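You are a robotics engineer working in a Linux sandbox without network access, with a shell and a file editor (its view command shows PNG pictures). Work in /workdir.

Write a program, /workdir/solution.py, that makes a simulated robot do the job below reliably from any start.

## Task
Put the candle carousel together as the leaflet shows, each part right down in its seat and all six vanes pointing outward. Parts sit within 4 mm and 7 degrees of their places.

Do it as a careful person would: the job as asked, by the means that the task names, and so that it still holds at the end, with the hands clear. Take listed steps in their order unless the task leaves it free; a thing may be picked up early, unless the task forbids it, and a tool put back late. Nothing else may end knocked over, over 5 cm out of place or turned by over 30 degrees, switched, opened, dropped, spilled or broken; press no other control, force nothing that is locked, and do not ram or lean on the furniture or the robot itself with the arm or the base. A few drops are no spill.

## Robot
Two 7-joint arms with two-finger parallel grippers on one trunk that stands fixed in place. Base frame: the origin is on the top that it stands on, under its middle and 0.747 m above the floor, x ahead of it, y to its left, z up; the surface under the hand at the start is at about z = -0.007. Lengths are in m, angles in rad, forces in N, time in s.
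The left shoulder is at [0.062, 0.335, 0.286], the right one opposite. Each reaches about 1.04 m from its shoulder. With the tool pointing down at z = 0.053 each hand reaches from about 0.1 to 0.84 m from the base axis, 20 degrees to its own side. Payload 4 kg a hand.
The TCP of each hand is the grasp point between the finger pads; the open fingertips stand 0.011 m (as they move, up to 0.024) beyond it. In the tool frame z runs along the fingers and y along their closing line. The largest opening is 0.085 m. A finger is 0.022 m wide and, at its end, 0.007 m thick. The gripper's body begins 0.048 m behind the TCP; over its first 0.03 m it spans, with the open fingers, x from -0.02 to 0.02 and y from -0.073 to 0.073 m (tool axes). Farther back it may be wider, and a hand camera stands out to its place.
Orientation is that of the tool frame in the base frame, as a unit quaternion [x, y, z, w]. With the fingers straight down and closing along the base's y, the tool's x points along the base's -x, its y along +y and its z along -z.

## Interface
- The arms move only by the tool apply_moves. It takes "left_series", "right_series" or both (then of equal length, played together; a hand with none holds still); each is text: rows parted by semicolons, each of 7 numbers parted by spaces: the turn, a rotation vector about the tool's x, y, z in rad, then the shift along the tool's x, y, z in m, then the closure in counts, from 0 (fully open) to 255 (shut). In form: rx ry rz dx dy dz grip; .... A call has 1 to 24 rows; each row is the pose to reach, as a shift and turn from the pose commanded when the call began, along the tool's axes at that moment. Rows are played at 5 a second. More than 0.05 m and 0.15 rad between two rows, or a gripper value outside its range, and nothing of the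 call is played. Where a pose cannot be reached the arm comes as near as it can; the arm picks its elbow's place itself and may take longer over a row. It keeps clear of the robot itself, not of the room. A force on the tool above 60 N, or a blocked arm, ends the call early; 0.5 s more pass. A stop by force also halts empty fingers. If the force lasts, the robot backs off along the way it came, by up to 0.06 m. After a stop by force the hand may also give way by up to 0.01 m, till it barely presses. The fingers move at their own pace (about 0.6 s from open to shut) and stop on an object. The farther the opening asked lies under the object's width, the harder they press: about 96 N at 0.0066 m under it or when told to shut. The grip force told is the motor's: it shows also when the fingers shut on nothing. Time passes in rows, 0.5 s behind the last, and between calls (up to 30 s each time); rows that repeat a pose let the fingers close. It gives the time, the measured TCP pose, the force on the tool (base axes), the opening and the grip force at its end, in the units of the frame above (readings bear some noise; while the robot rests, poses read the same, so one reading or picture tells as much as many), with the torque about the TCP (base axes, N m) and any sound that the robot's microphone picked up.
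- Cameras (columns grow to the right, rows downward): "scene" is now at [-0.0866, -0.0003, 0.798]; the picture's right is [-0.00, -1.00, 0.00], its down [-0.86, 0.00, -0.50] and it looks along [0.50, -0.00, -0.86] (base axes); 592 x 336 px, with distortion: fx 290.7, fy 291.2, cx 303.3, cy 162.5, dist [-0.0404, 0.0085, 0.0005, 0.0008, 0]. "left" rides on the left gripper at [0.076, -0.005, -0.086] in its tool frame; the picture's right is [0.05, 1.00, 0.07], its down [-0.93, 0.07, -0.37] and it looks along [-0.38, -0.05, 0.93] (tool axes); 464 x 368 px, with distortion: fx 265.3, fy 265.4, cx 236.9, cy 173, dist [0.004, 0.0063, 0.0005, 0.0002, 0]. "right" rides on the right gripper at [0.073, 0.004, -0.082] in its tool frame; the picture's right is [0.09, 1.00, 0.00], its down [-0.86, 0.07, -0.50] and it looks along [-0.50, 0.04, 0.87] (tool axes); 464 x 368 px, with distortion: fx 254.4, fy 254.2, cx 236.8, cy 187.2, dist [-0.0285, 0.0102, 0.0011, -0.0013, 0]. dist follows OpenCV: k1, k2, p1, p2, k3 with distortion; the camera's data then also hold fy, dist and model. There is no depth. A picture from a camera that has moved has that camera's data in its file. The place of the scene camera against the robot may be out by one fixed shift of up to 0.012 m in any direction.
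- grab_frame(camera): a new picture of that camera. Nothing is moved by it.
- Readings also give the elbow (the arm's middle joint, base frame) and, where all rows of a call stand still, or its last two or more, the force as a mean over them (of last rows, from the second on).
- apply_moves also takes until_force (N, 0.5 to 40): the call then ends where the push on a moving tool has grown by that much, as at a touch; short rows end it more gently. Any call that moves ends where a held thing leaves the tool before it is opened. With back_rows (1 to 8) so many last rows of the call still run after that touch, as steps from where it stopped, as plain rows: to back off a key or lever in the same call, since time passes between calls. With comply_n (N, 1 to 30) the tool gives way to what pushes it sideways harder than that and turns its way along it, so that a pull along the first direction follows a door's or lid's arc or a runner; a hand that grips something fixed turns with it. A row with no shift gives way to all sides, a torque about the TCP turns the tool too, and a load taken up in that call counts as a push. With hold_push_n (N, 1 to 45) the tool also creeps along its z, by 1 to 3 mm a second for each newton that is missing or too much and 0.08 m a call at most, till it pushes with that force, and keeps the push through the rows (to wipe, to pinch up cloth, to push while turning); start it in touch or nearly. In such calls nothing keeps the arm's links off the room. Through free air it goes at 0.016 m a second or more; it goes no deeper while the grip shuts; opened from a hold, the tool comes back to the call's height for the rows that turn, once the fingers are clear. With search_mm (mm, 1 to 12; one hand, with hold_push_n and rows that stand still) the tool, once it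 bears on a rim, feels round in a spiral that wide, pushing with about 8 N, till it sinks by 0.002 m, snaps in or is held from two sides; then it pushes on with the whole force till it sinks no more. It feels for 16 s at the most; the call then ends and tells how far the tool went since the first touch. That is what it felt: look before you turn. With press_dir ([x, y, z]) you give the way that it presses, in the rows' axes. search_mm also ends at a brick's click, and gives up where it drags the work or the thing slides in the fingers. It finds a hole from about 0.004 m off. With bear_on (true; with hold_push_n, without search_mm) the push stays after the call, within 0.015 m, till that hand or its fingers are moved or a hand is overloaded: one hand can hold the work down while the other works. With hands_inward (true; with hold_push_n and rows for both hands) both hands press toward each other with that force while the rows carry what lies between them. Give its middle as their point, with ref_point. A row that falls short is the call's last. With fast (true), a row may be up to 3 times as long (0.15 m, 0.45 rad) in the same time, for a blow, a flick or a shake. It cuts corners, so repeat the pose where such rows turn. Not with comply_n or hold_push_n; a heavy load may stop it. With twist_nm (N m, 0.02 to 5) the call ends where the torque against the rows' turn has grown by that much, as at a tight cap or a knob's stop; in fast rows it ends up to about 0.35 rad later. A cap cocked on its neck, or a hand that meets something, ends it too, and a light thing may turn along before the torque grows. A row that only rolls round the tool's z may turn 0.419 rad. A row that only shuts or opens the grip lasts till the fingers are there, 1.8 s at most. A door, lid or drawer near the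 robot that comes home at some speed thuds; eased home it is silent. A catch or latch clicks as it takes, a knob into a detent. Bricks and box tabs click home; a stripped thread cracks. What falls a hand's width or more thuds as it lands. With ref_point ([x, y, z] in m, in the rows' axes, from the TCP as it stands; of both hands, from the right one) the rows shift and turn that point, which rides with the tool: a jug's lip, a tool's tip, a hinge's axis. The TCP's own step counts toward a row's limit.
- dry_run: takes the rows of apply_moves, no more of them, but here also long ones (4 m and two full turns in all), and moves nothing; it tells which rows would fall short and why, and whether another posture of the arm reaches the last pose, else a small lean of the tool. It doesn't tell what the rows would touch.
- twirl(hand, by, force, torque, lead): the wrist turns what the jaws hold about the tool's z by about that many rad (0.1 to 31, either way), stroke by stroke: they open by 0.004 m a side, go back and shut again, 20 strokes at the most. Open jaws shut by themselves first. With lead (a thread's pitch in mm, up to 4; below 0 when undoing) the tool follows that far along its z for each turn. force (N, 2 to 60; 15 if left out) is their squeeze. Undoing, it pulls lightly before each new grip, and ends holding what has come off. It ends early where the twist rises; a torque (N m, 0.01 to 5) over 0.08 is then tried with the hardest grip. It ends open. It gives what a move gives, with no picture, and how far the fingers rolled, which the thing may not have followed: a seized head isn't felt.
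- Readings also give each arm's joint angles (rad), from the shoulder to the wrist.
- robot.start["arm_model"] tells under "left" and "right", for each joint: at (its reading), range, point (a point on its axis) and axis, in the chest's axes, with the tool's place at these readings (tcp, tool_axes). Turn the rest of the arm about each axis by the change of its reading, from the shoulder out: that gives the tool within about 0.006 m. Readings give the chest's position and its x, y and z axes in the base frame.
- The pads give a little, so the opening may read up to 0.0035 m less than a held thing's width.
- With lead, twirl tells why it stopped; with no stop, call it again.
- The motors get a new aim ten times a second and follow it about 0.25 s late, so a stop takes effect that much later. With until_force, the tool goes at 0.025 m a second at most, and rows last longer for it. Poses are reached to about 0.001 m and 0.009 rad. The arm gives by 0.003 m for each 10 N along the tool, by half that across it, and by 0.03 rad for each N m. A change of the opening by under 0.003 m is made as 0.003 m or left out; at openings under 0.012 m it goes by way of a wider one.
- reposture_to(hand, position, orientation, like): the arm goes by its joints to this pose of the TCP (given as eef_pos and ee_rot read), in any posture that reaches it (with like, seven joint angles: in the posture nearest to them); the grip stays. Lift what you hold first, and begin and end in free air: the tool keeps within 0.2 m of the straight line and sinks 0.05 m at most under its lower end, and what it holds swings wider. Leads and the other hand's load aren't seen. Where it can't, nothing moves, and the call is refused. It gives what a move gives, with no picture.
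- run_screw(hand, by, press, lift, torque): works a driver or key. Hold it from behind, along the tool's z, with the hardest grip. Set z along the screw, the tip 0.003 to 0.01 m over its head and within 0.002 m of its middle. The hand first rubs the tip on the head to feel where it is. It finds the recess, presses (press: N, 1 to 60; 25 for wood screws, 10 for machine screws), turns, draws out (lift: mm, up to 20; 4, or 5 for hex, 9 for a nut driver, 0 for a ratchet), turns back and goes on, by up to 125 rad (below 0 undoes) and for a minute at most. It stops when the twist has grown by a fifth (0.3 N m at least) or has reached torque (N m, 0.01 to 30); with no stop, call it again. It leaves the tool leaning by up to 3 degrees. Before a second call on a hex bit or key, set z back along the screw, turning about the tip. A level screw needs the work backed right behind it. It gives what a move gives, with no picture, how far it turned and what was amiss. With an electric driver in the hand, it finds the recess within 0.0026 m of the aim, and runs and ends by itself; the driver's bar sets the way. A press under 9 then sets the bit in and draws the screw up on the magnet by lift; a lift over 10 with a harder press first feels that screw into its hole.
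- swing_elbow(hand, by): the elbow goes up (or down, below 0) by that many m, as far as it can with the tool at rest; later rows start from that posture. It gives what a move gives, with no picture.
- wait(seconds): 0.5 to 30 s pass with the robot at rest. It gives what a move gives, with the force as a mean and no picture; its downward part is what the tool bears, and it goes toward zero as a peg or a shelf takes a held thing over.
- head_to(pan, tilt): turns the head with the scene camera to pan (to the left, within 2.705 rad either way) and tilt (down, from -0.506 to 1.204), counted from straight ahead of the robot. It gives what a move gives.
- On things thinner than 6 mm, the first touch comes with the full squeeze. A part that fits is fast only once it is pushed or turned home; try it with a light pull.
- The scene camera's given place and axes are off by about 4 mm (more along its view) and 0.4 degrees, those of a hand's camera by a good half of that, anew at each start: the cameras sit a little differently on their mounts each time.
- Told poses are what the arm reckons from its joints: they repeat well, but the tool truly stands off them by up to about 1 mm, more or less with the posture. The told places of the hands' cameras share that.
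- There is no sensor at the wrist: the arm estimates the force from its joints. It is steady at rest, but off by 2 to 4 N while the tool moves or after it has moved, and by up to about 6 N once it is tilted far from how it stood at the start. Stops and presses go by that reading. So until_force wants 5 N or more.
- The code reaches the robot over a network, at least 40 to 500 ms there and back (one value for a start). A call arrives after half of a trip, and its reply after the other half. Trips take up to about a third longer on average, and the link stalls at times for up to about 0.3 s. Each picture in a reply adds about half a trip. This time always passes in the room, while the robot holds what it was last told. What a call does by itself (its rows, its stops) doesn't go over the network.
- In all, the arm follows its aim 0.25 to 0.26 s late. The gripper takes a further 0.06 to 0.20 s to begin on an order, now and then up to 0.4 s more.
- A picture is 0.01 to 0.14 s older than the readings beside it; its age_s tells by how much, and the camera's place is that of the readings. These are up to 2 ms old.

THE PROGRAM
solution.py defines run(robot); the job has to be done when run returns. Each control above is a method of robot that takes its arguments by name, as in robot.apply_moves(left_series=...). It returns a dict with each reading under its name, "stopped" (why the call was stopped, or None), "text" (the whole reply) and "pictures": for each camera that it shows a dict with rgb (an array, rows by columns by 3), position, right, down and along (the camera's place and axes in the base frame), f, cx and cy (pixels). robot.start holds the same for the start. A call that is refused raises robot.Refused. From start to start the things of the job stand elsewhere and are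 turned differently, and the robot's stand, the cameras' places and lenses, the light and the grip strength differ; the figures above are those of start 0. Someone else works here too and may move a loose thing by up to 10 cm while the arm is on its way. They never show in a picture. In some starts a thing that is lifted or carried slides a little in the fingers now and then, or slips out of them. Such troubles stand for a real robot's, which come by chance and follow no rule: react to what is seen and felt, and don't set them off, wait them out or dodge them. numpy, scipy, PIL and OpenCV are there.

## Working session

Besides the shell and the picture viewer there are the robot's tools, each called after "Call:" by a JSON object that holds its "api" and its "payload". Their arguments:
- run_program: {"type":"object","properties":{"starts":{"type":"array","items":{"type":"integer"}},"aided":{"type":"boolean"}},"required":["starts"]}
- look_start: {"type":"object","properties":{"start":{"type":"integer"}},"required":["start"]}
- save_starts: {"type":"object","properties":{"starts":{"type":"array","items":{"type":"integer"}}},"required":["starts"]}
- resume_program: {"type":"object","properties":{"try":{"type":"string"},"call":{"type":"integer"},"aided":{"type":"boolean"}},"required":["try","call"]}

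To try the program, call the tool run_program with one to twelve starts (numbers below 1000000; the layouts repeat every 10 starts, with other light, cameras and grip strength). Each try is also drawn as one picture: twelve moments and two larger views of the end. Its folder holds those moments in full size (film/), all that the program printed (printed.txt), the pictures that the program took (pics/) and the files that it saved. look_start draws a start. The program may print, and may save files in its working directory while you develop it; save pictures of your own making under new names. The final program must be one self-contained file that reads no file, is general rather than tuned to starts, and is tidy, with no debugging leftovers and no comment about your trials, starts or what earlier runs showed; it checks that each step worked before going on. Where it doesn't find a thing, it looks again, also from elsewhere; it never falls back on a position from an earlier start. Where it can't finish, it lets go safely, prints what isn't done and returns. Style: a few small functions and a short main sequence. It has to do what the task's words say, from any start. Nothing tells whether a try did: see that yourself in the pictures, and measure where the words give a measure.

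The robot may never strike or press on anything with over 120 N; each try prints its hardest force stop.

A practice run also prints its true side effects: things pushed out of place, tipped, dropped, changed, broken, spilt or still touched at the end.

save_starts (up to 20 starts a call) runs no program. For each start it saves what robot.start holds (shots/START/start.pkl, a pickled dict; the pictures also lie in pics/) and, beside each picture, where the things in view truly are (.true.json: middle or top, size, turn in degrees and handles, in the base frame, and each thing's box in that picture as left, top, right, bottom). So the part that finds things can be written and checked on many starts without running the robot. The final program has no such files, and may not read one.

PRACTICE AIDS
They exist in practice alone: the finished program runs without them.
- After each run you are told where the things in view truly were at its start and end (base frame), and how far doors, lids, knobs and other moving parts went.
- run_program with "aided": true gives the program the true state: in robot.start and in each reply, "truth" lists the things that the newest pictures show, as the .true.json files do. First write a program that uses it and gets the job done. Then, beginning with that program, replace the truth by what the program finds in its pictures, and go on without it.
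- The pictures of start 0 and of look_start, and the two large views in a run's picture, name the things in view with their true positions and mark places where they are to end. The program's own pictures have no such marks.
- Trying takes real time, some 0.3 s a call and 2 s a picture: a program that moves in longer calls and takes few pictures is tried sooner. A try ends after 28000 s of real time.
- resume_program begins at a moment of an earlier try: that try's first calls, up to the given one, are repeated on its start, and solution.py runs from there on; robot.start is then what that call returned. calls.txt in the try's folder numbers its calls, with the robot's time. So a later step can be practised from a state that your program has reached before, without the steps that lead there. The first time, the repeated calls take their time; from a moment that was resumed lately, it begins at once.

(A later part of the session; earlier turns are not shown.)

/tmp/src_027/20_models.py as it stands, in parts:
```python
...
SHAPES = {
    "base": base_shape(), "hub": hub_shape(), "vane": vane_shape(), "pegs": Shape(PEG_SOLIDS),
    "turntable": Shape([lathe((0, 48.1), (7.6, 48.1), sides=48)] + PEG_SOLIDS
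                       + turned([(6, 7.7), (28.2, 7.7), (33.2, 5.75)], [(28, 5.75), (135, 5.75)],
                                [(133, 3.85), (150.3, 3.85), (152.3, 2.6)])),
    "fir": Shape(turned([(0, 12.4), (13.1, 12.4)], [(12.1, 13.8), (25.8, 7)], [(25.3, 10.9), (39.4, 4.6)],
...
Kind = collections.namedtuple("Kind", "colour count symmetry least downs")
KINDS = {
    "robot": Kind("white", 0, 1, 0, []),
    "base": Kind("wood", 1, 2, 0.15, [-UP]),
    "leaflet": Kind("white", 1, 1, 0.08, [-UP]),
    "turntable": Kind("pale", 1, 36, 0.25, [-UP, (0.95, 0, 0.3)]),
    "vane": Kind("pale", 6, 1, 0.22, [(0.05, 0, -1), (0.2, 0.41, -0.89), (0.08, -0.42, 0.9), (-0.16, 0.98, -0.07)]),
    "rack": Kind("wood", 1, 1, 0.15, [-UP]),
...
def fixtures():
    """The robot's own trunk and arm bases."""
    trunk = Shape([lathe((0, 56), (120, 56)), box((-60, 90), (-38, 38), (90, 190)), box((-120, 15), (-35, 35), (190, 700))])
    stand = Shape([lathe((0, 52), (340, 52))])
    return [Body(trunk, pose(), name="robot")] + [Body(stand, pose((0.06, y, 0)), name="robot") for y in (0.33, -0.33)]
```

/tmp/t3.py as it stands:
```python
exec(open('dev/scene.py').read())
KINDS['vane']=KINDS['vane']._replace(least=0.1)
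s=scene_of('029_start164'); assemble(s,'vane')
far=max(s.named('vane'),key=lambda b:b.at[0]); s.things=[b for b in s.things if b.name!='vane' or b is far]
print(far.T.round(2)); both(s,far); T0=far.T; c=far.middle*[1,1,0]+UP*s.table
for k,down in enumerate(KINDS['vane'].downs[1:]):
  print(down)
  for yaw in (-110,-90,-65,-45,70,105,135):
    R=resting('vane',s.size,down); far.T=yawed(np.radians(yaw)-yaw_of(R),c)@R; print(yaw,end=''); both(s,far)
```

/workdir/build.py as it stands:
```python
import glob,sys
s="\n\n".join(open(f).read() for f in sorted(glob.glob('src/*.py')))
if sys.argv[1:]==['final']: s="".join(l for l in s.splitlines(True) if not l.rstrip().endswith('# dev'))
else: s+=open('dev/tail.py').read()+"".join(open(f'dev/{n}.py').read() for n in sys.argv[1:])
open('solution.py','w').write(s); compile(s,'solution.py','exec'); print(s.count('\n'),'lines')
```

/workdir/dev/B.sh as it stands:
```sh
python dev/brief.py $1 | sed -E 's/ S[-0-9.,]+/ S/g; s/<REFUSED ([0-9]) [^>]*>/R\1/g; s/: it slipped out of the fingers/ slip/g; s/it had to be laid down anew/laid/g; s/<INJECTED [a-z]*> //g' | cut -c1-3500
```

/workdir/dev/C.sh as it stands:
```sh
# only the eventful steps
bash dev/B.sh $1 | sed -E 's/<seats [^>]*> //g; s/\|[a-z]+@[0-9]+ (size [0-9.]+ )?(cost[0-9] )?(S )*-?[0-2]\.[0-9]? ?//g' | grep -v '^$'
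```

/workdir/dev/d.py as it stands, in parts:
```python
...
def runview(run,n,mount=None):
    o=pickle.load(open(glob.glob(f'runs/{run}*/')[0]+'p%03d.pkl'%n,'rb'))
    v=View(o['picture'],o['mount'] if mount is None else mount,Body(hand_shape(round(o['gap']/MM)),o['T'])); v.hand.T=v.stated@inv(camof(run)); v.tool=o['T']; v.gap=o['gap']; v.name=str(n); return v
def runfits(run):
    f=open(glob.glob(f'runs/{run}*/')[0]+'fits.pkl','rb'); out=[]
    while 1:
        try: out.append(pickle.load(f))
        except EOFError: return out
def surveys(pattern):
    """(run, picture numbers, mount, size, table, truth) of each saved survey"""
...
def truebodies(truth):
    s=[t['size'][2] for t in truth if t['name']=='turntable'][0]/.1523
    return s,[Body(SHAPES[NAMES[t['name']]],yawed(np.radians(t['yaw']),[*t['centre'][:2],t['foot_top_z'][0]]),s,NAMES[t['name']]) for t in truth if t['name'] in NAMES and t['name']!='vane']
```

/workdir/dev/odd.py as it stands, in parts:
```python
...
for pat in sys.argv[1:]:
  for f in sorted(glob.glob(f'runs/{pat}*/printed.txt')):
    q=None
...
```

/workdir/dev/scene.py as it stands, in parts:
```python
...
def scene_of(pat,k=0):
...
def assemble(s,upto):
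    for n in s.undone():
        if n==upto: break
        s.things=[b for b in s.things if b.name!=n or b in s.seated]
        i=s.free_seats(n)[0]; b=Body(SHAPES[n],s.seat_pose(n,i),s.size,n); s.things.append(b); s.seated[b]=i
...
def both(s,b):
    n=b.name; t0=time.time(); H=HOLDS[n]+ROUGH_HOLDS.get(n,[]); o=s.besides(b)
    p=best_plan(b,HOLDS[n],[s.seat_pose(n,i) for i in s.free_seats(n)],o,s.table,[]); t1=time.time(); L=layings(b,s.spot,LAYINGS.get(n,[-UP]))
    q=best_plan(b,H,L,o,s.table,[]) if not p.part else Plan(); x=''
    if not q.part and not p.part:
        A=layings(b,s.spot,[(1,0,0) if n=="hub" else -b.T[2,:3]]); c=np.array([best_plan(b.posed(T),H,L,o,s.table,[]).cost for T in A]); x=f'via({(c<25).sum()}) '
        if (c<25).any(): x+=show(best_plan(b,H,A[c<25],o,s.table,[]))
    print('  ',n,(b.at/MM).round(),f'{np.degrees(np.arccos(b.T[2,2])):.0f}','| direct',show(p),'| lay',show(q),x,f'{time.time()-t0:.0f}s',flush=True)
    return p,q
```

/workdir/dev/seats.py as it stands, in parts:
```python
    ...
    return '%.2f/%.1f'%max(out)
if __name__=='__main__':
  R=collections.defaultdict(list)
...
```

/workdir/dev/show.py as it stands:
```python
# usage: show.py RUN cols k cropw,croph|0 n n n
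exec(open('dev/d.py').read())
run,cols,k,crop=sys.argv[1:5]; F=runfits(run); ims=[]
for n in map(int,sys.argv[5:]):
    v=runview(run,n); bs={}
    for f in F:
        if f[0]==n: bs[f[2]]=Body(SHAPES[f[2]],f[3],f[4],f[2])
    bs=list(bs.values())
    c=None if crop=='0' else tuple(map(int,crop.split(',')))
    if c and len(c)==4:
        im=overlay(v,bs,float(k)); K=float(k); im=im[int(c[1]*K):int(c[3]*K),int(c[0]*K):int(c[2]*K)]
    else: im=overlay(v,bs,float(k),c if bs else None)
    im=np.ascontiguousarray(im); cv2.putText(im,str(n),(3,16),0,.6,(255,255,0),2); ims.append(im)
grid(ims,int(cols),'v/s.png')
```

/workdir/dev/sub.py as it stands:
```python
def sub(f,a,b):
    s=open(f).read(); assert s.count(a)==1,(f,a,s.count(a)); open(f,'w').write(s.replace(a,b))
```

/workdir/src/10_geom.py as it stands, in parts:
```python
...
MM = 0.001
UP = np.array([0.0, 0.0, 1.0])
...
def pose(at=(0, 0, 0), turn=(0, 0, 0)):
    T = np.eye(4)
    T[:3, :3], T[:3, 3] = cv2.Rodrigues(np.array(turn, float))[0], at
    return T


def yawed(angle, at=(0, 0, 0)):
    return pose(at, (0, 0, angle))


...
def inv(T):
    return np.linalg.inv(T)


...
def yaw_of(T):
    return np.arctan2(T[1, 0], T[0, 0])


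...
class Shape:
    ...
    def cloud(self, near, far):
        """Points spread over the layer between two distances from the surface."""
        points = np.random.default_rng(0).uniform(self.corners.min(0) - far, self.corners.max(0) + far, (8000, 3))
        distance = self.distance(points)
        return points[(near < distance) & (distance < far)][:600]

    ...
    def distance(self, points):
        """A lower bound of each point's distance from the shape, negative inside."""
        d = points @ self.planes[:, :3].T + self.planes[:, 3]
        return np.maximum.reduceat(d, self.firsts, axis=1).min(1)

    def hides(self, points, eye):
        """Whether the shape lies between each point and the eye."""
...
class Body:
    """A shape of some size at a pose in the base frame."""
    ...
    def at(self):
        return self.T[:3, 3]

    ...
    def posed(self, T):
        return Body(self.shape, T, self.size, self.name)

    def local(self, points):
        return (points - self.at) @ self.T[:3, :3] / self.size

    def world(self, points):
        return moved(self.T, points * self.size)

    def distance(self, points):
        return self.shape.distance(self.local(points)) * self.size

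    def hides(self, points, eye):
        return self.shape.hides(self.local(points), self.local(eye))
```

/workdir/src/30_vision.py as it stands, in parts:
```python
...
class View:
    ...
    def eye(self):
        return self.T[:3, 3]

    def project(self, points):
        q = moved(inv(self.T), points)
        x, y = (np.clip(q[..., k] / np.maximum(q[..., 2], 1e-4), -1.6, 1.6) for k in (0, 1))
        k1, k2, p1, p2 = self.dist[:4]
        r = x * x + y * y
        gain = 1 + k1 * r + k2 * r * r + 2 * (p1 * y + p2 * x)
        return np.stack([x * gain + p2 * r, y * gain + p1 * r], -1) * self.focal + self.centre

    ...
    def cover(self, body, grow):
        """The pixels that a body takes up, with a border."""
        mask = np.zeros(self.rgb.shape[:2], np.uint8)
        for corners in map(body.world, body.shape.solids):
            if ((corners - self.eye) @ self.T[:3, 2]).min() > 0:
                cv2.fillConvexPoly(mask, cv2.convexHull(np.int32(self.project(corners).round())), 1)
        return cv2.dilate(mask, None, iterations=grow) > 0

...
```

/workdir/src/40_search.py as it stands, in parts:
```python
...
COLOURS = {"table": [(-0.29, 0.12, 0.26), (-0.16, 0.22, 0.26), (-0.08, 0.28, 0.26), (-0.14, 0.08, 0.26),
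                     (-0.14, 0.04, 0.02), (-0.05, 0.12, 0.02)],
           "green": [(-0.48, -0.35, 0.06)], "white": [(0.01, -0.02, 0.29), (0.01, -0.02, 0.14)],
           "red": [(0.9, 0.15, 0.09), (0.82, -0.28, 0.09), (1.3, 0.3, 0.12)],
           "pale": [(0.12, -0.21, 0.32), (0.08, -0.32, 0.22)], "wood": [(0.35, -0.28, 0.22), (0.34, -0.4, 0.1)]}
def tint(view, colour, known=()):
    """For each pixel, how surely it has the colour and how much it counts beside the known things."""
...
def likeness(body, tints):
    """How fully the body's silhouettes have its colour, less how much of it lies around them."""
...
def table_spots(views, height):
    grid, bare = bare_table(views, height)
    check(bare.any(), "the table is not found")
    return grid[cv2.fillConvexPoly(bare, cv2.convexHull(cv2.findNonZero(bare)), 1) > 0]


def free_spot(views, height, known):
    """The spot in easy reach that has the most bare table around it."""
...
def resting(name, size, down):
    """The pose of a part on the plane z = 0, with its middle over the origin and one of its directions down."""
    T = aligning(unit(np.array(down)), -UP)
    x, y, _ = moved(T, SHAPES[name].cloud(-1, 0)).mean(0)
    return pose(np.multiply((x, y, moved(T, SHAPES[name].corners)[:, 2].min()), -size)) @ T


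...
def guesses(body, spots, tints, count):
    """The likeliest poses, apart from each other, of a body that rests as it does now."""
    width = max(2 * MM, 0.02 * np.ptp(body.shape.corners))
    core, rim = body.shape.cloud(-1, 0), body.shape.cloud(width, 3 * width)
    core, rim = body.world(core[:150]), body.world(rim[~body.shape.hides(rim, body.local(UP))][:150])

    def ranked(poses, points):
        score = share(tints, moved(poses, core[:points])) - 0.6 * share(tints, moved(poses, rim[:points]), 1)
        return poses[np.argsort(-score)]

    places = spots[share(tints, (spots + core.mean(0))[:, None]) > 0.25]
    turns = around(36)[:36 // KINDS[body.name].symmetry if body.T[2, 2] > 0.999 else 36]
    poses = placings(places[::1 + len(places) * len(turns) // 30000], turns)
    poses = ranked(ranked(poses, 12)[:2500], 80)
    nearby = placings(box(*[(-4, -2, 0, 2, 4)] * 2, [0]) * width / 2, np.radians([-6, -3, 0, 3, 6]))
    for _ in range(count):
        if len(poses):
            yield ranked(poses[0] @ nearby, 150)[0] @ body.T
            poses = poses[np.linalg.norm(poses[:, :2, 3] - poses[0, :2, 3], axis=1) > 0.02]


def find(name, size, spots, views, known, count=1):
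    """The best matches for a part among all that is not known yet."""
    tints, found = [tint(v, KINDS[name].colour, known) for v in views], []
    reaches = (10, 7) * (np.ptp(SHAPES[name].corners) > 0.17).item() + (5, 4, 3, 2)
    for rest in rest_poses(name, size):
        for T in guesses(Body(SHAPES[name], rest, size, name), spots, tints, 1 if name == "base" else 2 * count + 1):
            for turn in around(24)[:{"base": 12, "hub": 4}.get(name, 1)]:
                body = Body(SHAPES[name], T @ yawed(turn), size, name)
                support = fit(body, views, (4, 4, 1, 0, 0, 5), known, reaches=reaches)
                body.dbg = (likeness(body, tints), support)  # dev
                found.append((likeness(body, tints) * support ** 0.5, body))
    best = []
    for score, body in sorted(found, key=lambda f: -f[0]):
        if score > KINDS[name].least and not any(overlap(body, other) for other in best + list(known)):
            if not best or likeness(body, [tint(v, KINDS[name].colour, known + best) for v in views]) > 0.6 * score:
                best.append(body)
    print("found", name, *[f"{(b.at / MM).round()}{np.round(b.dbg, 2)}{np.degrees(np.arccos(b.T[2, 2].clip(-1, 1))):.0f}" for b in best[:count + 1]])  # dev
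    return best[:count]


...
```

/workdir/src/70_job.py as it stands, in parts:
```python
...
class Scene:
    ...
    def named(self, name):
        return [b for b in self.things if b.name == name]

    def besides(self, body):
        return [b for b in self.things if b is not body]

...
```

```bash
cd /workdir && export OMP_NUM_THREADS=1 OPENBLAS_NUM_THREADS=1 && python - <<'E'
exec(open('dev/sub.py').read())
f='src/40_search.py'
sub(f,'''    core, rim = body.world(core[:150]), body.world(rim[~body.shape.hides(rim, body.local(UP))][:150])
''','''    thickest = body.world(core[(body.shape.distance(core) + 0.05 * np.linalg.norm(core - core.mean(0), axis=1)).argmin()])
    body = body.posed(pose(thickest * [-1, -1, 0]) @ body.T)
    core, rim = body.world(core[:150]), body.world(rim[~body.shape.hides(rim, body.local(UP))][:150])
''')
sub(f,"(spots + core.mean(0))[:, None]","(spots + thickest * UP)[:, None]")
sub('src/20_models.py','Kind("pale", 6, 1, 0.22,','Kind("pale", 6, 1, 0.17,')
E
cat > /tmp/t5.py <<'E'
exec(open('dev/scene.py').read())
for n,sh in SHAPES.items():
    core=sh.cloud(-1,0); print(n,(core[(sh.distance(core) + 0.05 * np.linalg.norm(core - core.mean(0), axis=1)).argmin()]/MM).round(),end=' ')
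for run,ns,m,truth in surveys('029_start164')[:7]:
    V=[runview(run,n,m.copy()) for n in ns]; spots=table_spots(V,-0.007); spots=spots[spots[:,0]>0.62]
    find('vane',0.994,spots,V,fixtures(),6 if ns[0]==1 else 1)
E
rm /tmp/scene_029_start164*; sed -i '/least=0.1/d' /tmp/t3.py; python /tmp/t3.py > /tmp/o1 & python /tmp/t5.py; wait; cat /tmp/o1
```

```text
base [ -9. -25.   8.] hub [-8.  4. 12.] vane [20. -0.  6.] pegs [31.  0. 14.] turntable [-0. -0. 23.] fir [-3.  1. 18.] snowman [ 1.  2. 24.] candle [ 0. -0. 16.] post [-0.  1. 58.] beam [-6. -3.  6.] rack [-1. 26. 12.] leaflet [-87.  22. 140.] found vane [ 598. -271.   16.][0.79 0.58]3 [ 699. -145.   15.][0.76 0.62]3 [ 631. -229.   15.][0.76 0.62]3 [ 665. -187.   15.][0.75 0.63]3 [ 632. -374.   -1.][0.51 0.16]86
found vane [ 871. -185.   -3.][0.35 0.54]86
found vane [ 871. -185.   -3.][0.33 0.51]86
found vane [ 871. -185.   -2.][0.3  0.54]86
found vane [ 871. -185.   -3.][0.42 0.57]86
found vane [ 870. -185.   -2.][0.37 0.49]86
found vane
[[ 0.78  0.63  0.04  0.7 ]
 [-0.63  0.78 -0.03 -0.15]
 [-0.05 -0.    1.    0.01]
 [ 0.    0.    0.    1.  ]]
   vane [ 699. -145.   15.] 3 | direct 0.3 x13 yaw0 roll0 pitch0 tilt3 goal1 | lay none  1s
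(0.2, 0.41, -0.89)
-110   vane [ 744. -132.    8.] 27 | direct 5.4 x13 yaw0 roll0 pitch-40 tilt56 goal2 | lay none  0s
-90   vane [ 730. -130.    8.] 27 | direct none | lay 6.4 x16 yaw0 roll22 pitch-30 tilt42 goal5  2s
-65   vane [ 712. -135.    8.] 27 | direct none | lay none via(12) none 7s
-45   vane [ 701. -143.    8.] 27 | direct none | lay none via(12) none 7s
70   vane [ 719. -211.    8.] 27 | direct none | lay 6.7 x16 yaw0 roll45 pitch40 tilt34 goal6  1s
105   vane [ 744. -211.    8.] 27 | direct 0.7 x13 yaw0 roll0 pitch0 tilt27 goal1 | lay none  0s
135   vane [ 762. -200.    8.] 27 | direct 0.5 x13 yaw0 roll0 pitch0 tilt27 goal1 | lay none  0s
(0.08, -0.42, 0.9)
-110   vane [ 747. -133.    7.] 155 | direct none | lay none via(6) 21.0 x0 yaw-90 roll180 pitch0 tilt16 goal5 8s
-90   vane [ 733. -130.    7.] 155 | direct none | lay none via(6) 26.0 x16 yaw0 roll202 pitch-20 tilt25 goal3 7s
-65   vane [ 715. -133.    7.] 155 | direct none | lay none via(6) 19.9 x0 yaw-90 roll180 pitch0 tilt7 goal5 7s
-45   vane [ 703. -141.    7.] 155 | direct none | lay none via(6) 19.6 x0 yaw-90 roll180 pitch0 tilt7 goal5 7s
70   vane [ 716. -210.    7.] 155 | direct none | lay 18.0 x0 yaw90 roll180 pitch-0 tilt45 goal53  1s
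105   vane [ 740. -212.    7.] 155 | direct none | lay 16.8 x0 yaw90 roll180 pitch-0 tilt55 goal51  1s
135   vane [ 759. -202.    7.] 155 | direct none | lay 16.7 x0 yaw90 roll180 pitch-0 tilt55 goal51  1s
(-0.16, 0.98, -0.07)
-110   vane [ 741. -131.   -3.] 86 | direct none | lay none via(12) none 14s
-90   vane [ 727. -130.   -3.] 86 | direct 10.7 x24 yaw0 roll90 pitch-20 tilt11 goal1 | lay none  0s
-65   vane [ 710. -136.   -3.] 86 | direct none | lay 13.2 x62 yaw0 roll115 pitch-10 tilt29 goal30  1s
-45   vane [ 699. -145.   -3.] 86 | direct none | lay 13.3 x62 yaw0 roll115 pitch10 tilt35 goal29  1s
70   vane [ 721. -211.   -3.] 86 | direct none | lay none via(12) none 13s
105   vane [ 746. -210.   -3.] 86 | direct 10.8 x24 yaw0 roll90 pitch-20 tilt11 goal1 | lay none  0s
135   vane [ 763. -197.   -3.] 86 | direct 6.4 x24 yaw0 roll90 pitch-50 tilt41 goal3 | lay none  0s
```

```bash
cd /workdir && export OMP_NUM_THREADS=1 OPENBLAS_NUM_THREADS=1 && python - <<'E'
exec(open('dev/sub.py').read())
f='src/40_search.py'
sub(f,'''    body = body.posed(pose(thickest * [-1, -1, 0]) @ body.T)
''','')
sub(f,"len(turns) // 30000], turns)","len(turns) // 30000], turns) @ pose(thickest * [-1, -1, 0])")
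E
cat > /tmp/t3.py <<'E'
exec(open('dev/scene.py').read())
s=scene_of('029_start164'); assemble(s,'vane')
far=max(s.named('vane'),key=lambda b:b.at[0]); s.things=[b for b in s.things if b.name!='vane' or b is far]
run,ns,m,_=surveys('029_start164')[1]; s.spot=free_spot([runview(run,n,m.copy()) for n in ns],s.table,s.besides(far)); print(s.spot)
c=np.array([0.879,-0.223,s.table])
for k,down in list(enumerate(KINDS['vane'].downs[1:]))[::-1]:
  print(down)
  for yaw in (-110,-90,-76,-65,-45,0,70,105,135,180):
    R=resting('vane',s.size,down); far.T=yawed(np.radians(yaw)-yaw_of(R),c)@R; print(yaw,end=''); both(s,far)
E
python /tmp/t3.py > /tmp/o1 & python /tmp/t5.py | cut -c1-500 | tail -7; wait; cat /tmp/o1
```

```text
base [ -9. -25.   8.] hub [-8.  4. 12.] vane [20. -0.  6.] pegs [31.  0. 14.] turntable [-0. -0. 23.] fir [-3.  1. 18.] snowman [ 1.  2. 24.] candle [ 0. -0. 16.] post [-0.  1. 58.] beam [-6. -3.  6.] rack [-1. 26. 12.] leaflet [-87.  22. 140.] found vane [ 699. -145.   15.][0.76 0.62]3 [ 598. -271.   16.][0.79 0.58]3 [ 631. -229.   15.][0.76 0.62]3 [ 665. -187.   15.][0.75 0.63]3 [ 631. -374.   -1.][0.48 0.17]86
found vane [ 870. -185.   -3.][0.36 0.56]86
found vane [ 871. -185.   -3.][0.33 0.51]86
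found vane [ 871. -185.   -2.][0.3  0.54]86
found vane [ 871. -185.   -3.][0.42 0.57]86
found vane [ 870. -185.   -2.][0.38 0.54]86
found vane
[ 0.27  0.18 -0.01]
(-0.16, 0.98, -0.07)
-110   vane [ 889. -183.   -3.] 86 | direct none | lay 13.0 x62 yaw0 roll115 pitch-10 tilt29 goal33  2s
-90   vane [ 875. -182.   -3.] 86 | direct none | lay 13.0 x62 yaw0 roll115 pitch-10 tilt29 goal33  1s
-76   vane [ 865. -184.   -3.] 86 | direct none | lay 13.0 x62 yaw0 roll115 pitch-10 tilt29 goal33  1s
-65   vane [ 858. -188.   -3.] 86 | direct none | lay 13.1 x62 yaw0 roll115 pitch0 tilt30 goal34  1s
-45   vane [ 847. -197.   -3.] 86 | direct none | lay 6.6 x24 yaw0 roll90 pitch20 tilt30 goal13  1s
0   vane [ 838. -227.   -3.] 86 | direct none | lay 5.8 x24 yaw0 roll90 pitch30 tilt39 goal16  1s
70   vane [ 869. -263.   -3.] 86 | direct none | lay 12.1 x16 yaw0 roll68 pitch-10 tilt18 goal0  1s
105   vane [ 894. -262.   -3.] 86 | direct none | lay 12.2 x16 yaw0 roll68 pitch-10 tilt18 goal0  0s
135   vane [ 911. -249.   -3.] 86 | direct none | lay none via(12) none 13s
180   vane [ 920. -219.   -3.] 86 | direct 6.2 x24 yaw0 roll90 pitch-50 tilt41 goal3 | lay none  0s
(0.08, -0.42, 0.9)
-110   vane [ 895. -185.    7.] 155 | direct none | lay none via(8) 20.6 x0 yaw90 roll180 pitch0 tilt35 goal0 6s
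-90   vane [ 881. -182.    7.] 155 | direct none | lay none via(8) 20.3 x0 yaw-90 roll180 pitch0 tilt25 goal7 5s
-76   vane [ 871. -183.    7.] 155 | direct none | lay none via(8) 20.3 x0 yaw-90 roll180 pitch0 tilt25 goal7 5s
-65   vane [ 863. -185.    7.] 155 | direct none | lay none via(8) 20.3 x0 yaw-90 roll180 pitch0 tilt25 goal7 5s
-45   vane [ 851. -193.    7.] 155 | direct none | lay none via(8) 20.6 x0 yaw90 roll180 pitch0 tilt35 goal0 6s
0   vane [ 838. -221.    7.] 155 | direct none | lay none via(8) none 5s
70   vane [ 863. -261.    7.] 155 | direct none | lay 15.7 x0 yaw90 roll180 pitch-0 tilt65 goal39  0s
105   vane [ 888. -263.    7.] 155 | direct none | lay 15.7 x0 yaw90 roll180 pitch-0 tilt65 goal39  0s
135   vane [ 907. -253.    7.] 155 | direct none | lay 16.4 x0 yaw90 roll180 pitch-0 tilt45 goal51  0s
180   vane [ 920. -225.    7.] 155 | direct none | lay none via(8) 20.4 x16 yaw0 roll202 pitch-30 tilt35 goal6 5s
(0.2, 0.41, -0.89)
-110   vane [ 892. -183.    8.] 27 | direct none | lay 6.2 x16 yaw0 roll68 pitch10 tilt42 goal1  0s
-90   vane [ 877. -181.    8.] 27 | direct none | lay 6.2 x16 yaw0 roll68 pitch10 tilt42 goal1  0s
-76   vane [ 867. -183.    8.] 27 | direct none | lay 6.2 x16 yaw0 roll68 pitch20 tilt42 goal1  1s
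-65   vane [ 860. -186.    8.] 27 | direct none | lay 5.8 x16 yaw0 roll45 pitch20 tilt21 goal1  1s
-45   vane [ 848. -195.    8.] 27 | direct none | lay 5.7 x16 yaw0 roll45 pitch20 tilt21 goal1  0s
0   vane [ 837. -225.    8.] 27 | direct 1.5 x13 yaw0 roll0 pitch40 tilt36 goal3 | lay none  0s
70   vane [ 866. -263.    8.] 27 | direct 0.8 x13 yaw0 roll0 pitch10 tilt24 goal1 | lay none  0s
105   vane [ 891. -263.    8.] 27 | direct 0.7 x13 yaw0 roll0 pitch0 tilt27 goal1 | lay none  0s
135   vane [ 910. -251.    8.] 27 | direct 0.6 x13 yaw0 roll0 pitch0 tilt27 goal1 | lay none  0s
180   vane [ 921. -221.    8.] 27 | direct 1.0 x13 yaw0 roll0 pitch-20 tilt40 goal1 | lay none  0s
```

```bash
cd /workdir && export OMP_NUM_THREADS=1 OPENBLAS_NUM_THREADS=1 && python build.py && cat > dev/findall.py <<'E'
exec(open('dev/seats.py').read().replace("__name__=='__main__'","0"))
for pat in sys.argv[1:]:
  for d in sorted(glob.glob(f'runs/{pat}*/')):
    run,ns,m,truth=surveys(d[5:-1])[0]; size,B=truebodies(truth); t0=time.time()
    V=[runview(run,n,m.copy()) for n in ns]; tb=[b for b in B if b.name=='base'][0]; spots=table_spots(V,tb.at[2]); known=fixtures(); msg=''
    with contextlib.redirect_stdout(io.StringIO()):
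        for n,kd in list(KINDS.items())[1:]:
            got=find(n,1.0 if n in('leaflet','base') else size,spots,V,known,kd.count); known+=[tb] if n=='base' else got
            if len(got)<kd.count: msg+=f' {n}:{len(got)}'
            for b in got:
                if b.dbg[0]*b.dbg[1]**.5<1.4*kd.least: msg+=f' weak {n} {np.round(b.dbg,2)}'
            for b in B:
                if b.name==n and min([np.linalg.norm(g.at-b.at) for g in got]+[1])>0.005: msg+=f' MISS {n}'
    print(run,f'{time.time()-t0:.0f}s',msg,flush=True)
E
(python dev/findall.py 029 023 > /tmp/o1 2>&1 &) ; (python dev/findall.py 028 027 > /tmp/o2 2>&1 &); sleep 1
```

```text
1387 lines
```

Call:
{"api": "run_program", "payload": {"starts": [164,174,184,172,178,185], "aided": true}}

```text
start 164: the program ran to its end; ended at 1086 s after 551 calls; force stops 0; side effects: none; picture: runs/030_start164/film.png
truly, at the start (base frame, m): carousel base middle [0.449, -0.05, 0.013], turned 154.0 degrees; turntable middle [0.155, -0.133, 0.068], turned -155.0 degrees; toy fir middle [0.187, 0.209, 0.022], turned -134.0 degrees; toy snowman middle [0.281, 0.182, 0.02], turned -28.0 degrees; turned post middle [0.332, 0.051, 0.056], turned 113.0 degrees; turned post middle [0.356, 0.101, 0.056], turned 126.0 degrees; cross beam middle [0.527, 0.083, -0.002], turned -36.0 degrees; small candle middle [0.431, 0.192, 0.026], turned 134.0 degrees; small candle middle [0.373, 0.134, 0.026], turned 110.0 degrees; small candle middle [0.314, 0.217, 0.026], turned 176.0 degrees; small candle middle [0.23, 0.202, 0.026], turned 158.0 degrees; vane hub middle [0.661, -0.071, 0.004], turned -1.0 degrees; vane middle [0.882, -0.231, 0.005], turned -76.0 degrees; vane middle [0.735, -0.175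, 0.014], turned -39.0 degrees; vane middle [0.701, -0.217, 0.014], turned -39.0 degrees; vane middle [0.667, -0.258, 0.014], turned -39.0 degrees
truly, at the end (base frame, m): carousel base middle [0.449, -0.051, 0.013], turned 154.0 degrees; turntable middle [0.449, -0.051, 0.088], turned 165.0 degrees; toy fir middle [0.441, -0.081, 0.05], turned -125.0 degrees; turned post middle [0.516, -0.084, 0.073], turned 80.0 degrees; turned post middle [0.382, -0.017, 0.073], turned 98.0 degrees; cross beam middle [0.449, -0.051, 0.128], turned -27.0 degrees; small candle middle [0.444, 0.026, 0.045], turned 37.0 degrees; small candle middle [0.454, -0.127, 0.045], turned -3.0 degrees; small candle middle [0.513, -0.008, 0.045], turned -173.0 degrees; small candle middle [0.385, -0.093, 0.045], turned 75.0 degrees; vane hub middle [0.449, -0.05, 0.158], turned 65.0 degrees; vane middle [0.477, 0.01, 0.168], turned 65.0 degrees; vane middle [0.487, -0.105, 0.17], turned -55.0 degrees; vane middle [0.421, -0.111, 0.17], turned -115.0 degrees; vane middle [0.411, 0.004, 0.168], turned 125.0 degrees; vane middle [0.516, -0.045, 0.169], turned 5.0 degrees

start 174: the program ran to its end; ended at 989 s after 506 calls; force stops 0; side effects: none; picture: runs/030_start174/film.png
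truly, at the start (base frame, m): carousel base middle [0.449, -0.05, 0.013], turned 154.0 degrees; turntable middle [0.155, -0.133, 0.068], turned -155.0 degrees; toy fir middle [0.187, 0.209, 0.022], turned -134.0 degrees; toy snowman middle [0.281, 0.182, 0.02], turned -28.0 degrees; turned post middle [0.332, 0.051, 0.056], turned 113.0 degrees; turned post middle [0.356, 0.101, 0.056], turned 126.0 degrees; cross beam middle [0.527, 0.083, -0.002], turned -36.0 degrees; small candle middle [0.431, 0.192, 0.026], turned 134.0 degrees; small candle middle [0.373, 0.134, 0.026], turned 110.0 degrees; small candle middle [0.314, 0.217, 0.026], turned 176.0 degrees; small candle middle [0.23, 0.202, 0.026], turned 158.0 degrees; vane hub middle [0.661, -0.071, 0.004], turned -1.0 degrees; vane middle [0.877, -0.239, -0.001], turned -79.0 degrees; vane middle [0.735, -0.175, 0.014], turned -39.0 degrees; vane middle [0.701, -0.217, 0.014], turned -39.0 degrees; vane middle [0.667, -0.258, 0.014], turned -39.0 degrees
truly, at the end (base frame, m): carousel base middle [0.449, -0.05, 0.013], turned 154.0 degrees; turntable middle [0.45, -0.05, 0.088], turned 167.0 degrees; toy fir middle [0.442, -0.08, 0.05], turned -123.0 degrees; toy snowman middle [0.456, -0.019, 0.048], turned 163.0 degrees; turned post middle [0.516, -0.083, 0.073], turned 85.0 degrees; turned post middle [0.382, -0.017, 0.073], turned 94.0 degrees; cross beam middle [0.45, -0.05, 0.128], turned -26.0 degrees; small candle middle [0.386, -0.092, 0.045], turned 74.0 degrees; small candle middle [0.455, -0.126, 0.045], turned -9.0 degrees; small candle middle [0.513, -0.007, 0.045], turned -174.0 degrees; small candle middle [0.444, 0.027, 0.045], turned 37.0 degrees; vane hub middle [0.45, -0.05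, 0.158], turned 3.0 degrees; vane middle [0.48, 0.01, 0.169], turned 63.0 degrees; vane middle [0.486, -0.106, 0.169], turned -57.0 degrees; vane middle [0.419, -0.109, 0.17], turned -117.0 degrees; vane middle [0.414, 0.006, 0.17], turned 123.0 degrees

start 184: the program ran to its end; ended at 961 s after 486 calls; force stops 0; side effects: none; picture: runs/030_start184/film.png
truly, at the start (base frame, m): carousel base middle [0.449, -0.05, 0.013], turned 154.0 degrees; turntable middle [0.155, -0.133, 0.068], turned -155.0 degrees; toy fir middle [0.187, 0.209, 0.022], turned -134.0 degrees; toy snowman middle [0.281, 0.182, 0.02], turned -28.0 degrees; turned post middle [0.332, 0.051, 0.056], turned 113.0 degrees; turned post middle [0.356, 0.101, 0.056], turned 126.0 degrees; cross beam middle [0.527, 0.083, -0.002], turned -36.0 degrees; small candle middle [0.431, 0.192, 0.026], turned 134.0 degrees; small candle middle [0.373, 0.134, 0.026], turned 110.0 degrees; small candle middle [0.314, 0.217, 0.026], turned 176.0 degrees; small candle middle [0.23, 0.202, 0.026], turned 158.0 degrees; vane hub middle [0.661, -0.071, 0.004], turned -1.0 degrees; vane middle [0.871, -0.238, -0.001], turned -75.0 degrees; vane middle [0.735, -0.175, 0.014], turned -39.0 degrees; vane middle [0.701, -0.217, 0.014], turned -39.0 degrees; vane middle [0.667, -0.258, 0.014], turned -39.0 degrees
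truly, at the end (base frame, m): carousel base middle [0.449, -0.05, 0.013], turned 154.0 degrees; turntable middle [0.449, -0.05, 0.088], turned 162.0 degrees; toy fir middle [0.439, -0.08, 0.05], turned -127.0 degrees; toy snowman middle [0.459, -0.02, 0.048], turned 159.0 degrees; turned post middle [0.382, -0.017, 0.073], turned 85.0 degrees; turned post middle [0.516, -0.083, 0.073], turned 93.0 degrees; cross beam middle [0.449, -0.05, 0.128], turned -26.0 degrees; small candle middle [0.385, -0.093, 0.045], turned 75.0 degrees; small candle middle [0.455, -0.126, 0.045], turned 0.0 degrees; small candle middle [0.513, -0.007, 0.045], turned 104.0 degrees; small candle middle [0.444, 0.027, 0.045], turned 46.0 degrees; vane hub middle [0.449, -0.05, 0.158], turned 2.0 degrees; vane middle [0.413, 0.006, 0.169], turned 122.0 degrees; vane middle [0.485, -0.107, 0.17], turned -58.0 degrees; vane middle [0.418, -0.109, 0.169], turned -118.0 degrees; vane middle [0.48, 0.009, 0.169], turned 62.0 degrees

start 172: the program ran to its end; ended at 880 s after 439 calls; force stops 0; side effects: none; picture: runs/030_start172/film.png
truly, at the start (base frame, m): carousel base middle [0.389, -0.102, 0.014], turned 127.0 degrees; turntable middle [0.198, 0.04, 0.067], turned 150.0 degrees; toy fir middle [0.217, -0.204, 0.023], turned 32.0 degrees; toy snowman middle [0.191, 0.189, 0.022], turned 158.0 degrees; turned post middle [0.325, 0.063, 0.056], turned 142.0 degrees; turned post middle [0.26, 0.144, 0.056], turned 163.0 degrees; cross beam middle [0.565, 0.002, 0.0], turned 117.0 degrees; small candle middle [0.436, 0.146, 0.027], turned 166.0 degrees; small candle middle [0.365, 0.198, 0.027], turned 107.0 degrees; small candle middle [0.334,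 0.13, 0.027], turned 165.0 degrees; small candle middle [0.306, 0.245, 0.027], turned 159.0 degrees; vane hub middle [0.488, -0.244, 0.006], turned 172.0 degrees; vane middle [0.728, -0.356, 0.001], turned 34.0 degrees; vane middle [0.716, -0.2, 0.015], turned -44.0 degrees; vane middle [0.68, -0.237, 0.015], turned -44.0 degrees; vane middle [0.644, -0.274, 0.015], turned -44.0 degrees
truly, at the end (base frame, m): carousel base middle [0.389, -0.102, 0.014], turned 127.0 degrees; turntable middle [0.389, -0.101, 0.087], turned 138.0 degrees; toy snowman middle [0.369, -0.124, 0.048], turned 139.0 degrees; turned post middle [0.432, -0.159, 0.073], turned 83.0 degrees; turned post middle [0.346, -0.044, 0.073], turned 162.0 degrees; cross beam middle [0.389, -0.101, 0.125], turned -53.0 degrees; small candle middle [0.462, -0.093, 0.045], turned 78.0 degrees; small candle middle [0.36, -0.17, 0.045], turned 144.0 degrees; small candle middle [0.418, -0.034, 0.045], turned 174.0 degrees; small candle middle [0.316, -0.11, 0.045], turned 47.0 degrees; vane hub middle [0.389, -0.101, 0.154], turned -112.0 degrees; vane middle [0.413, -0.042, 0.165], turned 68.0 degrees; vane middle [0.453, -0.093, 0.165], turned 8.0 degrees; vane middle [0.325, -0.11, 0.165], turned -172.0 degrees; vane middle [0.35, -0.05, 0.165], turned 128.0 degrees; vane middle [0.429, -0.152, 0.166], turned -52.0 degrees

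start 178: the program ran to its end; ended at 1000 s after 449 calls; force stops 0; side effects: none; picture: runs/030_start178/film.png
truly, at the start (base frame, m): carousel base middle [0.403, -0.11, 0.011], turned 148.0 degrees; turntable middle [0.185, -0.07, 0.068], turned 32.0 degrees; toy fir middle [0.107, 0.252, 0.021], turned 100.0 degrees; toy snowman middle [0.238, 0.11, 0.019], turned -120.0 degrees; turned post middle [0.275, 0.047, 0.056], turned 177.0 degrees; turned post middle [0.187, 0.054, 0.056], turned 153.0 degrees; cross beam middle [0.475, 0.034, -0.004], turned 150.0 degrees; small candle middle [0.341, 0.09, 0.025], turned 120.0 degrees; small candle middle [0.298, 0.126, 0.025], turned 148.0 degrees; small candle middle [0.191, 0.116, 0.025], turned 123.0 degrees; small candle middle [0.24, 0.17, 0.025], turned 112.0 degrees; vane hub middle [0.619, -0.076, 0.003], turned -16.0 degrees; vane middle [0.841, -0.253, -0.003], turned -35.0 degrees; vane middle [0.721, -0.243, 0.012], turned -43.0 degrees; vane middle [0.684, -0.283, 0.012], turned -43.0 degrees; vane middle [0.646, -0.323, 0.012], turned -43.0 degrees
truly, at the end (base frame, m): carousel base middle [0.403, -0.11, 0.011], turned 148.0 degrees; turntable middle [0.403, -0.11, 0.088], turned 21.0 degrees; toy snowman middle [0.415, -0.141, 0.048], turned 152.0 degrees; turned post middle [0.468, -0.15, 0.073], turned 131.0 degrees; turned post middle [0.338, -0.071, 0.073], turned 118.0 degrees; cross beam middle [0.403, -0.111, 0.129], turned 149.0 degrees; small candle middle [0.405, -0.033, 0.044], turned 94.0 degrees; small candle middle [0.334, -0.147, 0.044], turned 109.0 degrees; small candle middle [0.401, -0.189, 0.044], turned 121.0 degrees; small candle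 middle [0.471, -0.073, 0.044], turned 25.0 degrees; vane hub middle [0.403, -0.11, 0.16], turned -1.0 degrees; vane middle [0.37, -0.051, 0.171], turned 119.0 degrees; vane middle [0.368, -0.169, 0.172], turned -121.0 degrees; vane middle [0.471, -0.111, 0.17], turned -1.0 degrees; vane middle [0.438, -0.052, 0.17], turned 59.0 degrees; vane middle [0.335, -0.109, 0.172], turned 179.0 degrees

start 185: the program ran to its end; ended at 931 s after 488 calls; force stops 0; side effects: none; picture: runs/030_start185/film.png
truly, at the start (base frame, m): carousel base middle [0.34, -0.17, 0.013], turned 118.0 degrees; turntable middle [0.137, -0.064, 0.069], turned -52.0 degrees; toy fir middle [0.059, 0.078, 0.022], turned 149.0 degrees; toy snowman middle [0.129, 0.077, 0.021], turned 95.0 degrees; turned post middle [0.288, 0.035, 0.058], turned 159.0 degrees; turned post middle [0.207, 0.071, 0.058], turned 160.0 degrees; cross beam middle [0.432, -0.01, -0.002], turned -37.0 degrees; small candle middle [0.337, 0.062, 0.026], turned 162.0 degrees; small candle middle [0.263, 0.004, 0.026], turned 104.0 degrees; small candle middle [0.265, 0.067, 0.026], turned 173.0 degrees; small candle middle [0.254, 0.155, 0.026], turned 131.0 degrees; vane hub middle [0.598, -0.117, 0.005], turned -99.0 degrees; vane middle [0.766, -0.219, 0.005], turned -24.0 degrees; vane middle [0.663, -0.244, 0.014], turned -40.0 degrees; vane middle [0.628, -0.286, 0.014], turned -40.0 degrees; vane middle [0.593, -0.329, 0.014], turned -40.0 degrees
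truly, at the end (base frame, m): carousel base middle [0.341, -0.169, 0.013], turned 118.0 degrees; turntable middle [0.341, -0.169, 0.09], turned -4.0 degrees; toy fir middle [0.343, -0.136, 0.051], turned 169.0 degrees; toy snowman middle [0.339, -0.201, 0.049], turned -47.0 degrees; turned post middle [0.305, -0.101, 0.075], turned 163.0 degrees; turned post middle [0.377, -0.236, 0.075], turned 92.0 degrees; cross beam middle [0.341, -0.169, 0.131], turned 118.0 degrees; small candle middle [0.3, -0.236, 0.046], turned -96.0 degrees; small candle middle [0.263, -0.167, 0.046], turned 55.0 degrees; small candle middle [0.419, -0.172, 0.046], turned 101.0 degrees; vane hub middle [0.341, -0.169, 0.162], turned -120.0 degrees; vane middle [0.375, -0.11, 0.174], turned 60.0 degrees; vane middle [0.306, -0.11, 0.173], turned 120.0 degrees; vane middle [0.409, -0.169, 0.175], turned 0.0 degrees; vane middle [0.272, -0.169, 0.172], turned 180.0 degrees; vane middle [0.375, -0.228, 0.174], turned -60.0 degrees
```

```bash
cd /workdir && export OMP_NUM_THREADS=1 OPENBLAS_NUM_THREADS=1 && bash dev/C.sh 030 | cut -c1-700; cat /tmp/o1 /tmp/o2 | awk 'NF>2'; wc -l /tmp/o1 /tmp/o2 | head -2; grep -h "gap 0.*roll=[19]" runs/030*/printed.txt
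```

```text
# runs/030_start164/  |vane@818 <vane: none is found> |vane@818 cost40 cost13 <vane: laid> |vane@915 cost40 cost5 <vane: laid> 
# runs/030_start172/  |fir@152 5.4 5.7 -1.5 |vane@690 cost16 1.5 |vane@738 cost14 S 2.2 
# runs/030_start174/  |beam@498 <beam slip> |vane@633 cost42 -0. |vane@676 cost42 0.3 |vane@722 cost42 -0.3 |vane@765 cost45 -0.4 |vane@813 cost43 -0.1 |vane@852 cost40 cost6 <vane: laid> 
# runs/030_start178/  |fir@163 cost4 R3 R2 R1 R0 -1.1 |vane@650 cost4 R2 -0.4 |vane@723 16.3 2.3 |vane@780 17.3 2.4 |vane@827 cost6 3.1 1.1 
# runs/030_start184/  |vane@582 cost42 0.2 |vane@624 cost42 0.1 |vane@673 cost48 -0.2 |vane@733 cost45 -0.8 |vane@777 cost42 0.2 |vane@810 cost40 cost6 <vane: laid> 
# runs/030_start185/  |vane@582 cost43 1.2 |vane@627 cost42 0.9 |vane@670 cost42 0.5 |vane@712 cost43 0.9 |vane@749 cost42 0.9 |vane@794 cost40 cost5 <vane: laid> 
029_start164 56s  vane:5
023_start122 34s  MISS base
028_start140 28s  MISS base
028_start154 49s  vane:5
027_start140 42s  MISS base
027_start142 49s  MISS base
027_start144 51s  vane:5
 18 /tmp/o1
 16 /tmp/o2
  gap 0.0024 0.0024 Hold(point=(62, 0, 5.6), width=2.4, reach=0, slack=12, yaw=0, roll=115)
  gap 0.0117 0.0113 Hold(point=(24, 0, 5.6), width=11.3, reach=3.6, slack=8, yaw=0, roll=90)
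  gap 0.0115 0.0115 Hold(point=(24, 0, 5.6), width=11.3, reach=3.6, slack=8, yaw=0, roll=90)
```

```bash
cd /workdir && export OMP_NUM_THREADS=1 OPENBLAS_NUM_THREADS=1 && for r in 028_start154 027_start144; do grep -m1 "found vane" runs/$r/printed.txt | tr -s ' ' | cut -c1-260; done; cat > /tmp/t6.py <<'E'
exec(open('dev/scene.py').read())
for r in ('023_start122','028_start140','027_start142'):
    run,ns,m,truth=surveys(r)[0]; size,B=truebodies(truth); tb=[b for b in B if b.name=='base'][0]
    V=[runview(run,n,np.eye(4)) for n in ns]; spots=table_spots(V,-0.007); b=find('base',1.0,spots,V,fixtures())[0]; print(r,((b.at-tb.at)/MM).round(),np.degrees(yaw_of(inv(tb.T)@b.T)).round(),size)
    os.system(f'grep -m2 "found base\\|calibrated" runs/{r}/printed.txt')
E
python /tmp/t6.py; python dev/show.py 028_start154 3 1 0 2 3 4
```

```text
found vane [ 597. -270. 16.][0.75 0.66]3 [ 665. -187. 16.][0.77 0.62]3 [ 698. -145. 16.][0.75 0.61]3 [ 631. -228. 16.][0.76 0.6 ]3 [ 564. -312. 16.][0.74 0.58]3 [ 877. -188. 8.][0.46 0.55]155
found vane [ 597. -270. 17.][0.72 0.58]3 [ 563. -312. 17.][0.71 0.56]3 [ 664. -187. 17.][0.69 0.6 ]3 [ 698. -145. 17.][0.67 0.61]3 [ 631. -228. 17.][0.68 0.56]3 [ 862. -192. 9.][0.45 0.7 ]27
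found base [389. -97. -13.][0.8  0.26]0
calibrated [0.68 0.68 0.68 0.49 0.49 0.49 0.48 0.48 0.48] 0.959 [ 388.46 -100.93   -5.36]
found base [ 392. -152.   -7.][0.72 0.27]0
calibrated [0.69 0.69 0.69 0.49 0.49 0.49 0.5  0.5  0.5 ] 0.964 [ 392.05 -154.2    -7.58]
found base [ 394. -100.   -8.][0.78 0.21]0
calibrated [0.63 0.63 0.63 0.45 0.45 0.45 0.46 0.46 0.46] 0.962 [ 389.49 -101.91   -6.16]
found base [390. -99. -15.][0.8  0.29]0
023_start122 [ 1.  3. -9.] 1.0 0.958634274458306
found base [ 391. -154.   -8.][0.73 0.28]0
028_start140 [-0.  0. -1.] -177.0 0.958634274458306
found base [ 393. -100.   -9.][0.78 0.22]0
027_start142 [ 4.  2. -3.] 3.0 0.958634274458306
```

View /workdir/v/s.png

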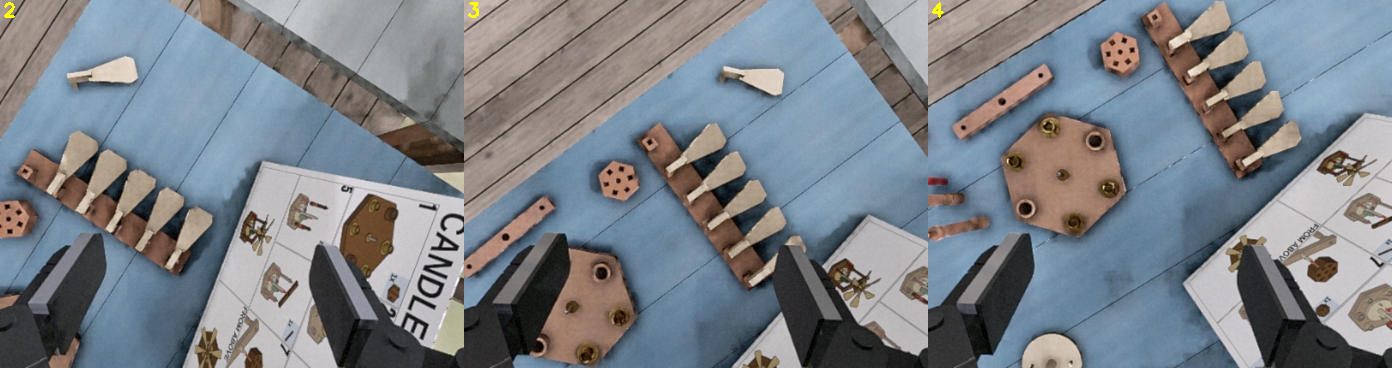

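```bash
cd /workdir && export OMP_NUM_THREADS=1 OPENBLAS_NUM_THREADS=1 && cat > /tmp/t7.py <<'E'
exec(open('dev/scene.py').read())
rows=[]
for r in ('028_start154','027_start144','030_start174','029_start164'):
    run,ns,m,truth=surveys(r)[0]; row=[]
    for n in (2,3):
        v=runview(run,n,m.copy()); t=tint(v,'pale')[1][...,0]; x,y=v.project(np.array([[0.876,-0.232,0]]))[0].astype(int)
        c=lambda a:cv2.resize(np.ascontiguousarray(a[y-28:y+28,x-50:x+50]),None,fx=3,fy=3,interpolation=cv2.INTER_NEAREST)
        row+=[c(v.rgb[...,::-1]),c(np.uint8(np.dstack([t]*3)*255))]
        logs = np.log(np.float32(v.rgb) + 10) @ np.float32([[1, 0, 1 / 15], [-1, -1, 1 / 15], [0, 1, 1 / 15]]); logs -= np.median(logs[ndimage.binary_erosion(v.cover(v.hand, 0), iterations=8)], 0)
        x,y=v.project(np.array([[0.879,-0.262,0]]))[0].astype(int); print(r,n,logs[y-2:y+3,x-2:x+3].mean((0,1)).round(2),v.rgb[y,x])
    rows.append(np.hstack(row))
cv2.imwrite('v/s.png',np.vstack(rows))
E
python /tmp/t7.py
```

```text
028_start154 2 [ 0.11 -0.15  0.32] [212 195 175]
028_start154 3 [ 0.08 -0.08  0.37] [210 191 176]
027_start144 2 [ 0.1  -0.12  0.34] [178 170 167]
027_start144 3 [ 0.08 -0.09  0.37] [202 192 191]
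030_start174 2 [ 0.12 -0.19  0.33] [167 154 143]
030_start174 3 [ 0.08 -0.15  0.35] [172 159 148]
029_start164 2 [-0.04  0.12  0.14] [62 65 79]
029_start164 3 [-0.08  0.17  0.2 ] [60 64 77]
```

View /workdir/v/s.png

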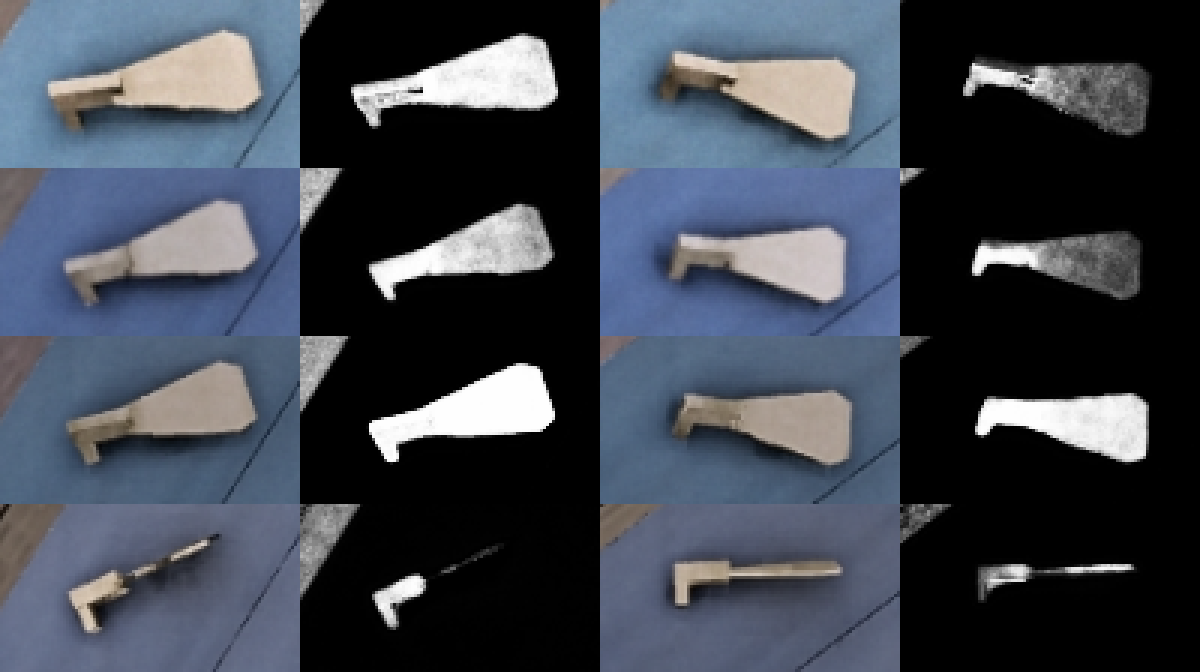

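```bash
cd /workdir && export OMP_NUM_THREADS=1 OPENBLAS_NUM_THREADS=1 && python - <<'E'
exec(open('dev/sub.py').read())
f='src/40_search.py'
sub(f,'''    return best[:count]
''','''    if 0 < len(best) < count:
        return best + find(name, size, spots, views, known + best, count - len(best))
    return best[:count]
''')
E
cat > /tmp/t8.py <<'E'
exec(open('dev/scene.py').read())
old=list(COLOURS['pale']); R=collections.defaultdict(list)
for d in sorted(glob.glob('runs/02[3789]*/')+glob.glob('runs/030*/')):
    run=d[5:-1]
    for n,what,name,T,size,_ in runfits(run):
        if what=='approach' and (name=='snowman' or name=='vane' and T[2,2]<0.97):
            v=runview(run,n); b=Body(SHAPES[name],T,size,name); row=[]
            for extra in ([],[(0.09,-0.12,0.36)]):
                COLOURS['pale']=old+extra; row.append(likeness(b,[tint(v,KINDS[name].colour)]))
            R[name].append(row)
for k,r in R.items(): print(k,len(r),np.percentile(r,[0,2,5,10,50],axis=0).T.round(2))
E
python /tmp/t8.py
```

```text
snowman 82 [[0.34 0.42 0.45 0.47 0.57]
 [0.04 0.19 0.25 0.33 0.49]]
vane 84 [[0.25 0.34 0.42 0.48 0.67]
 [0.5  0.53 0.61 0.66 0.71]]
```

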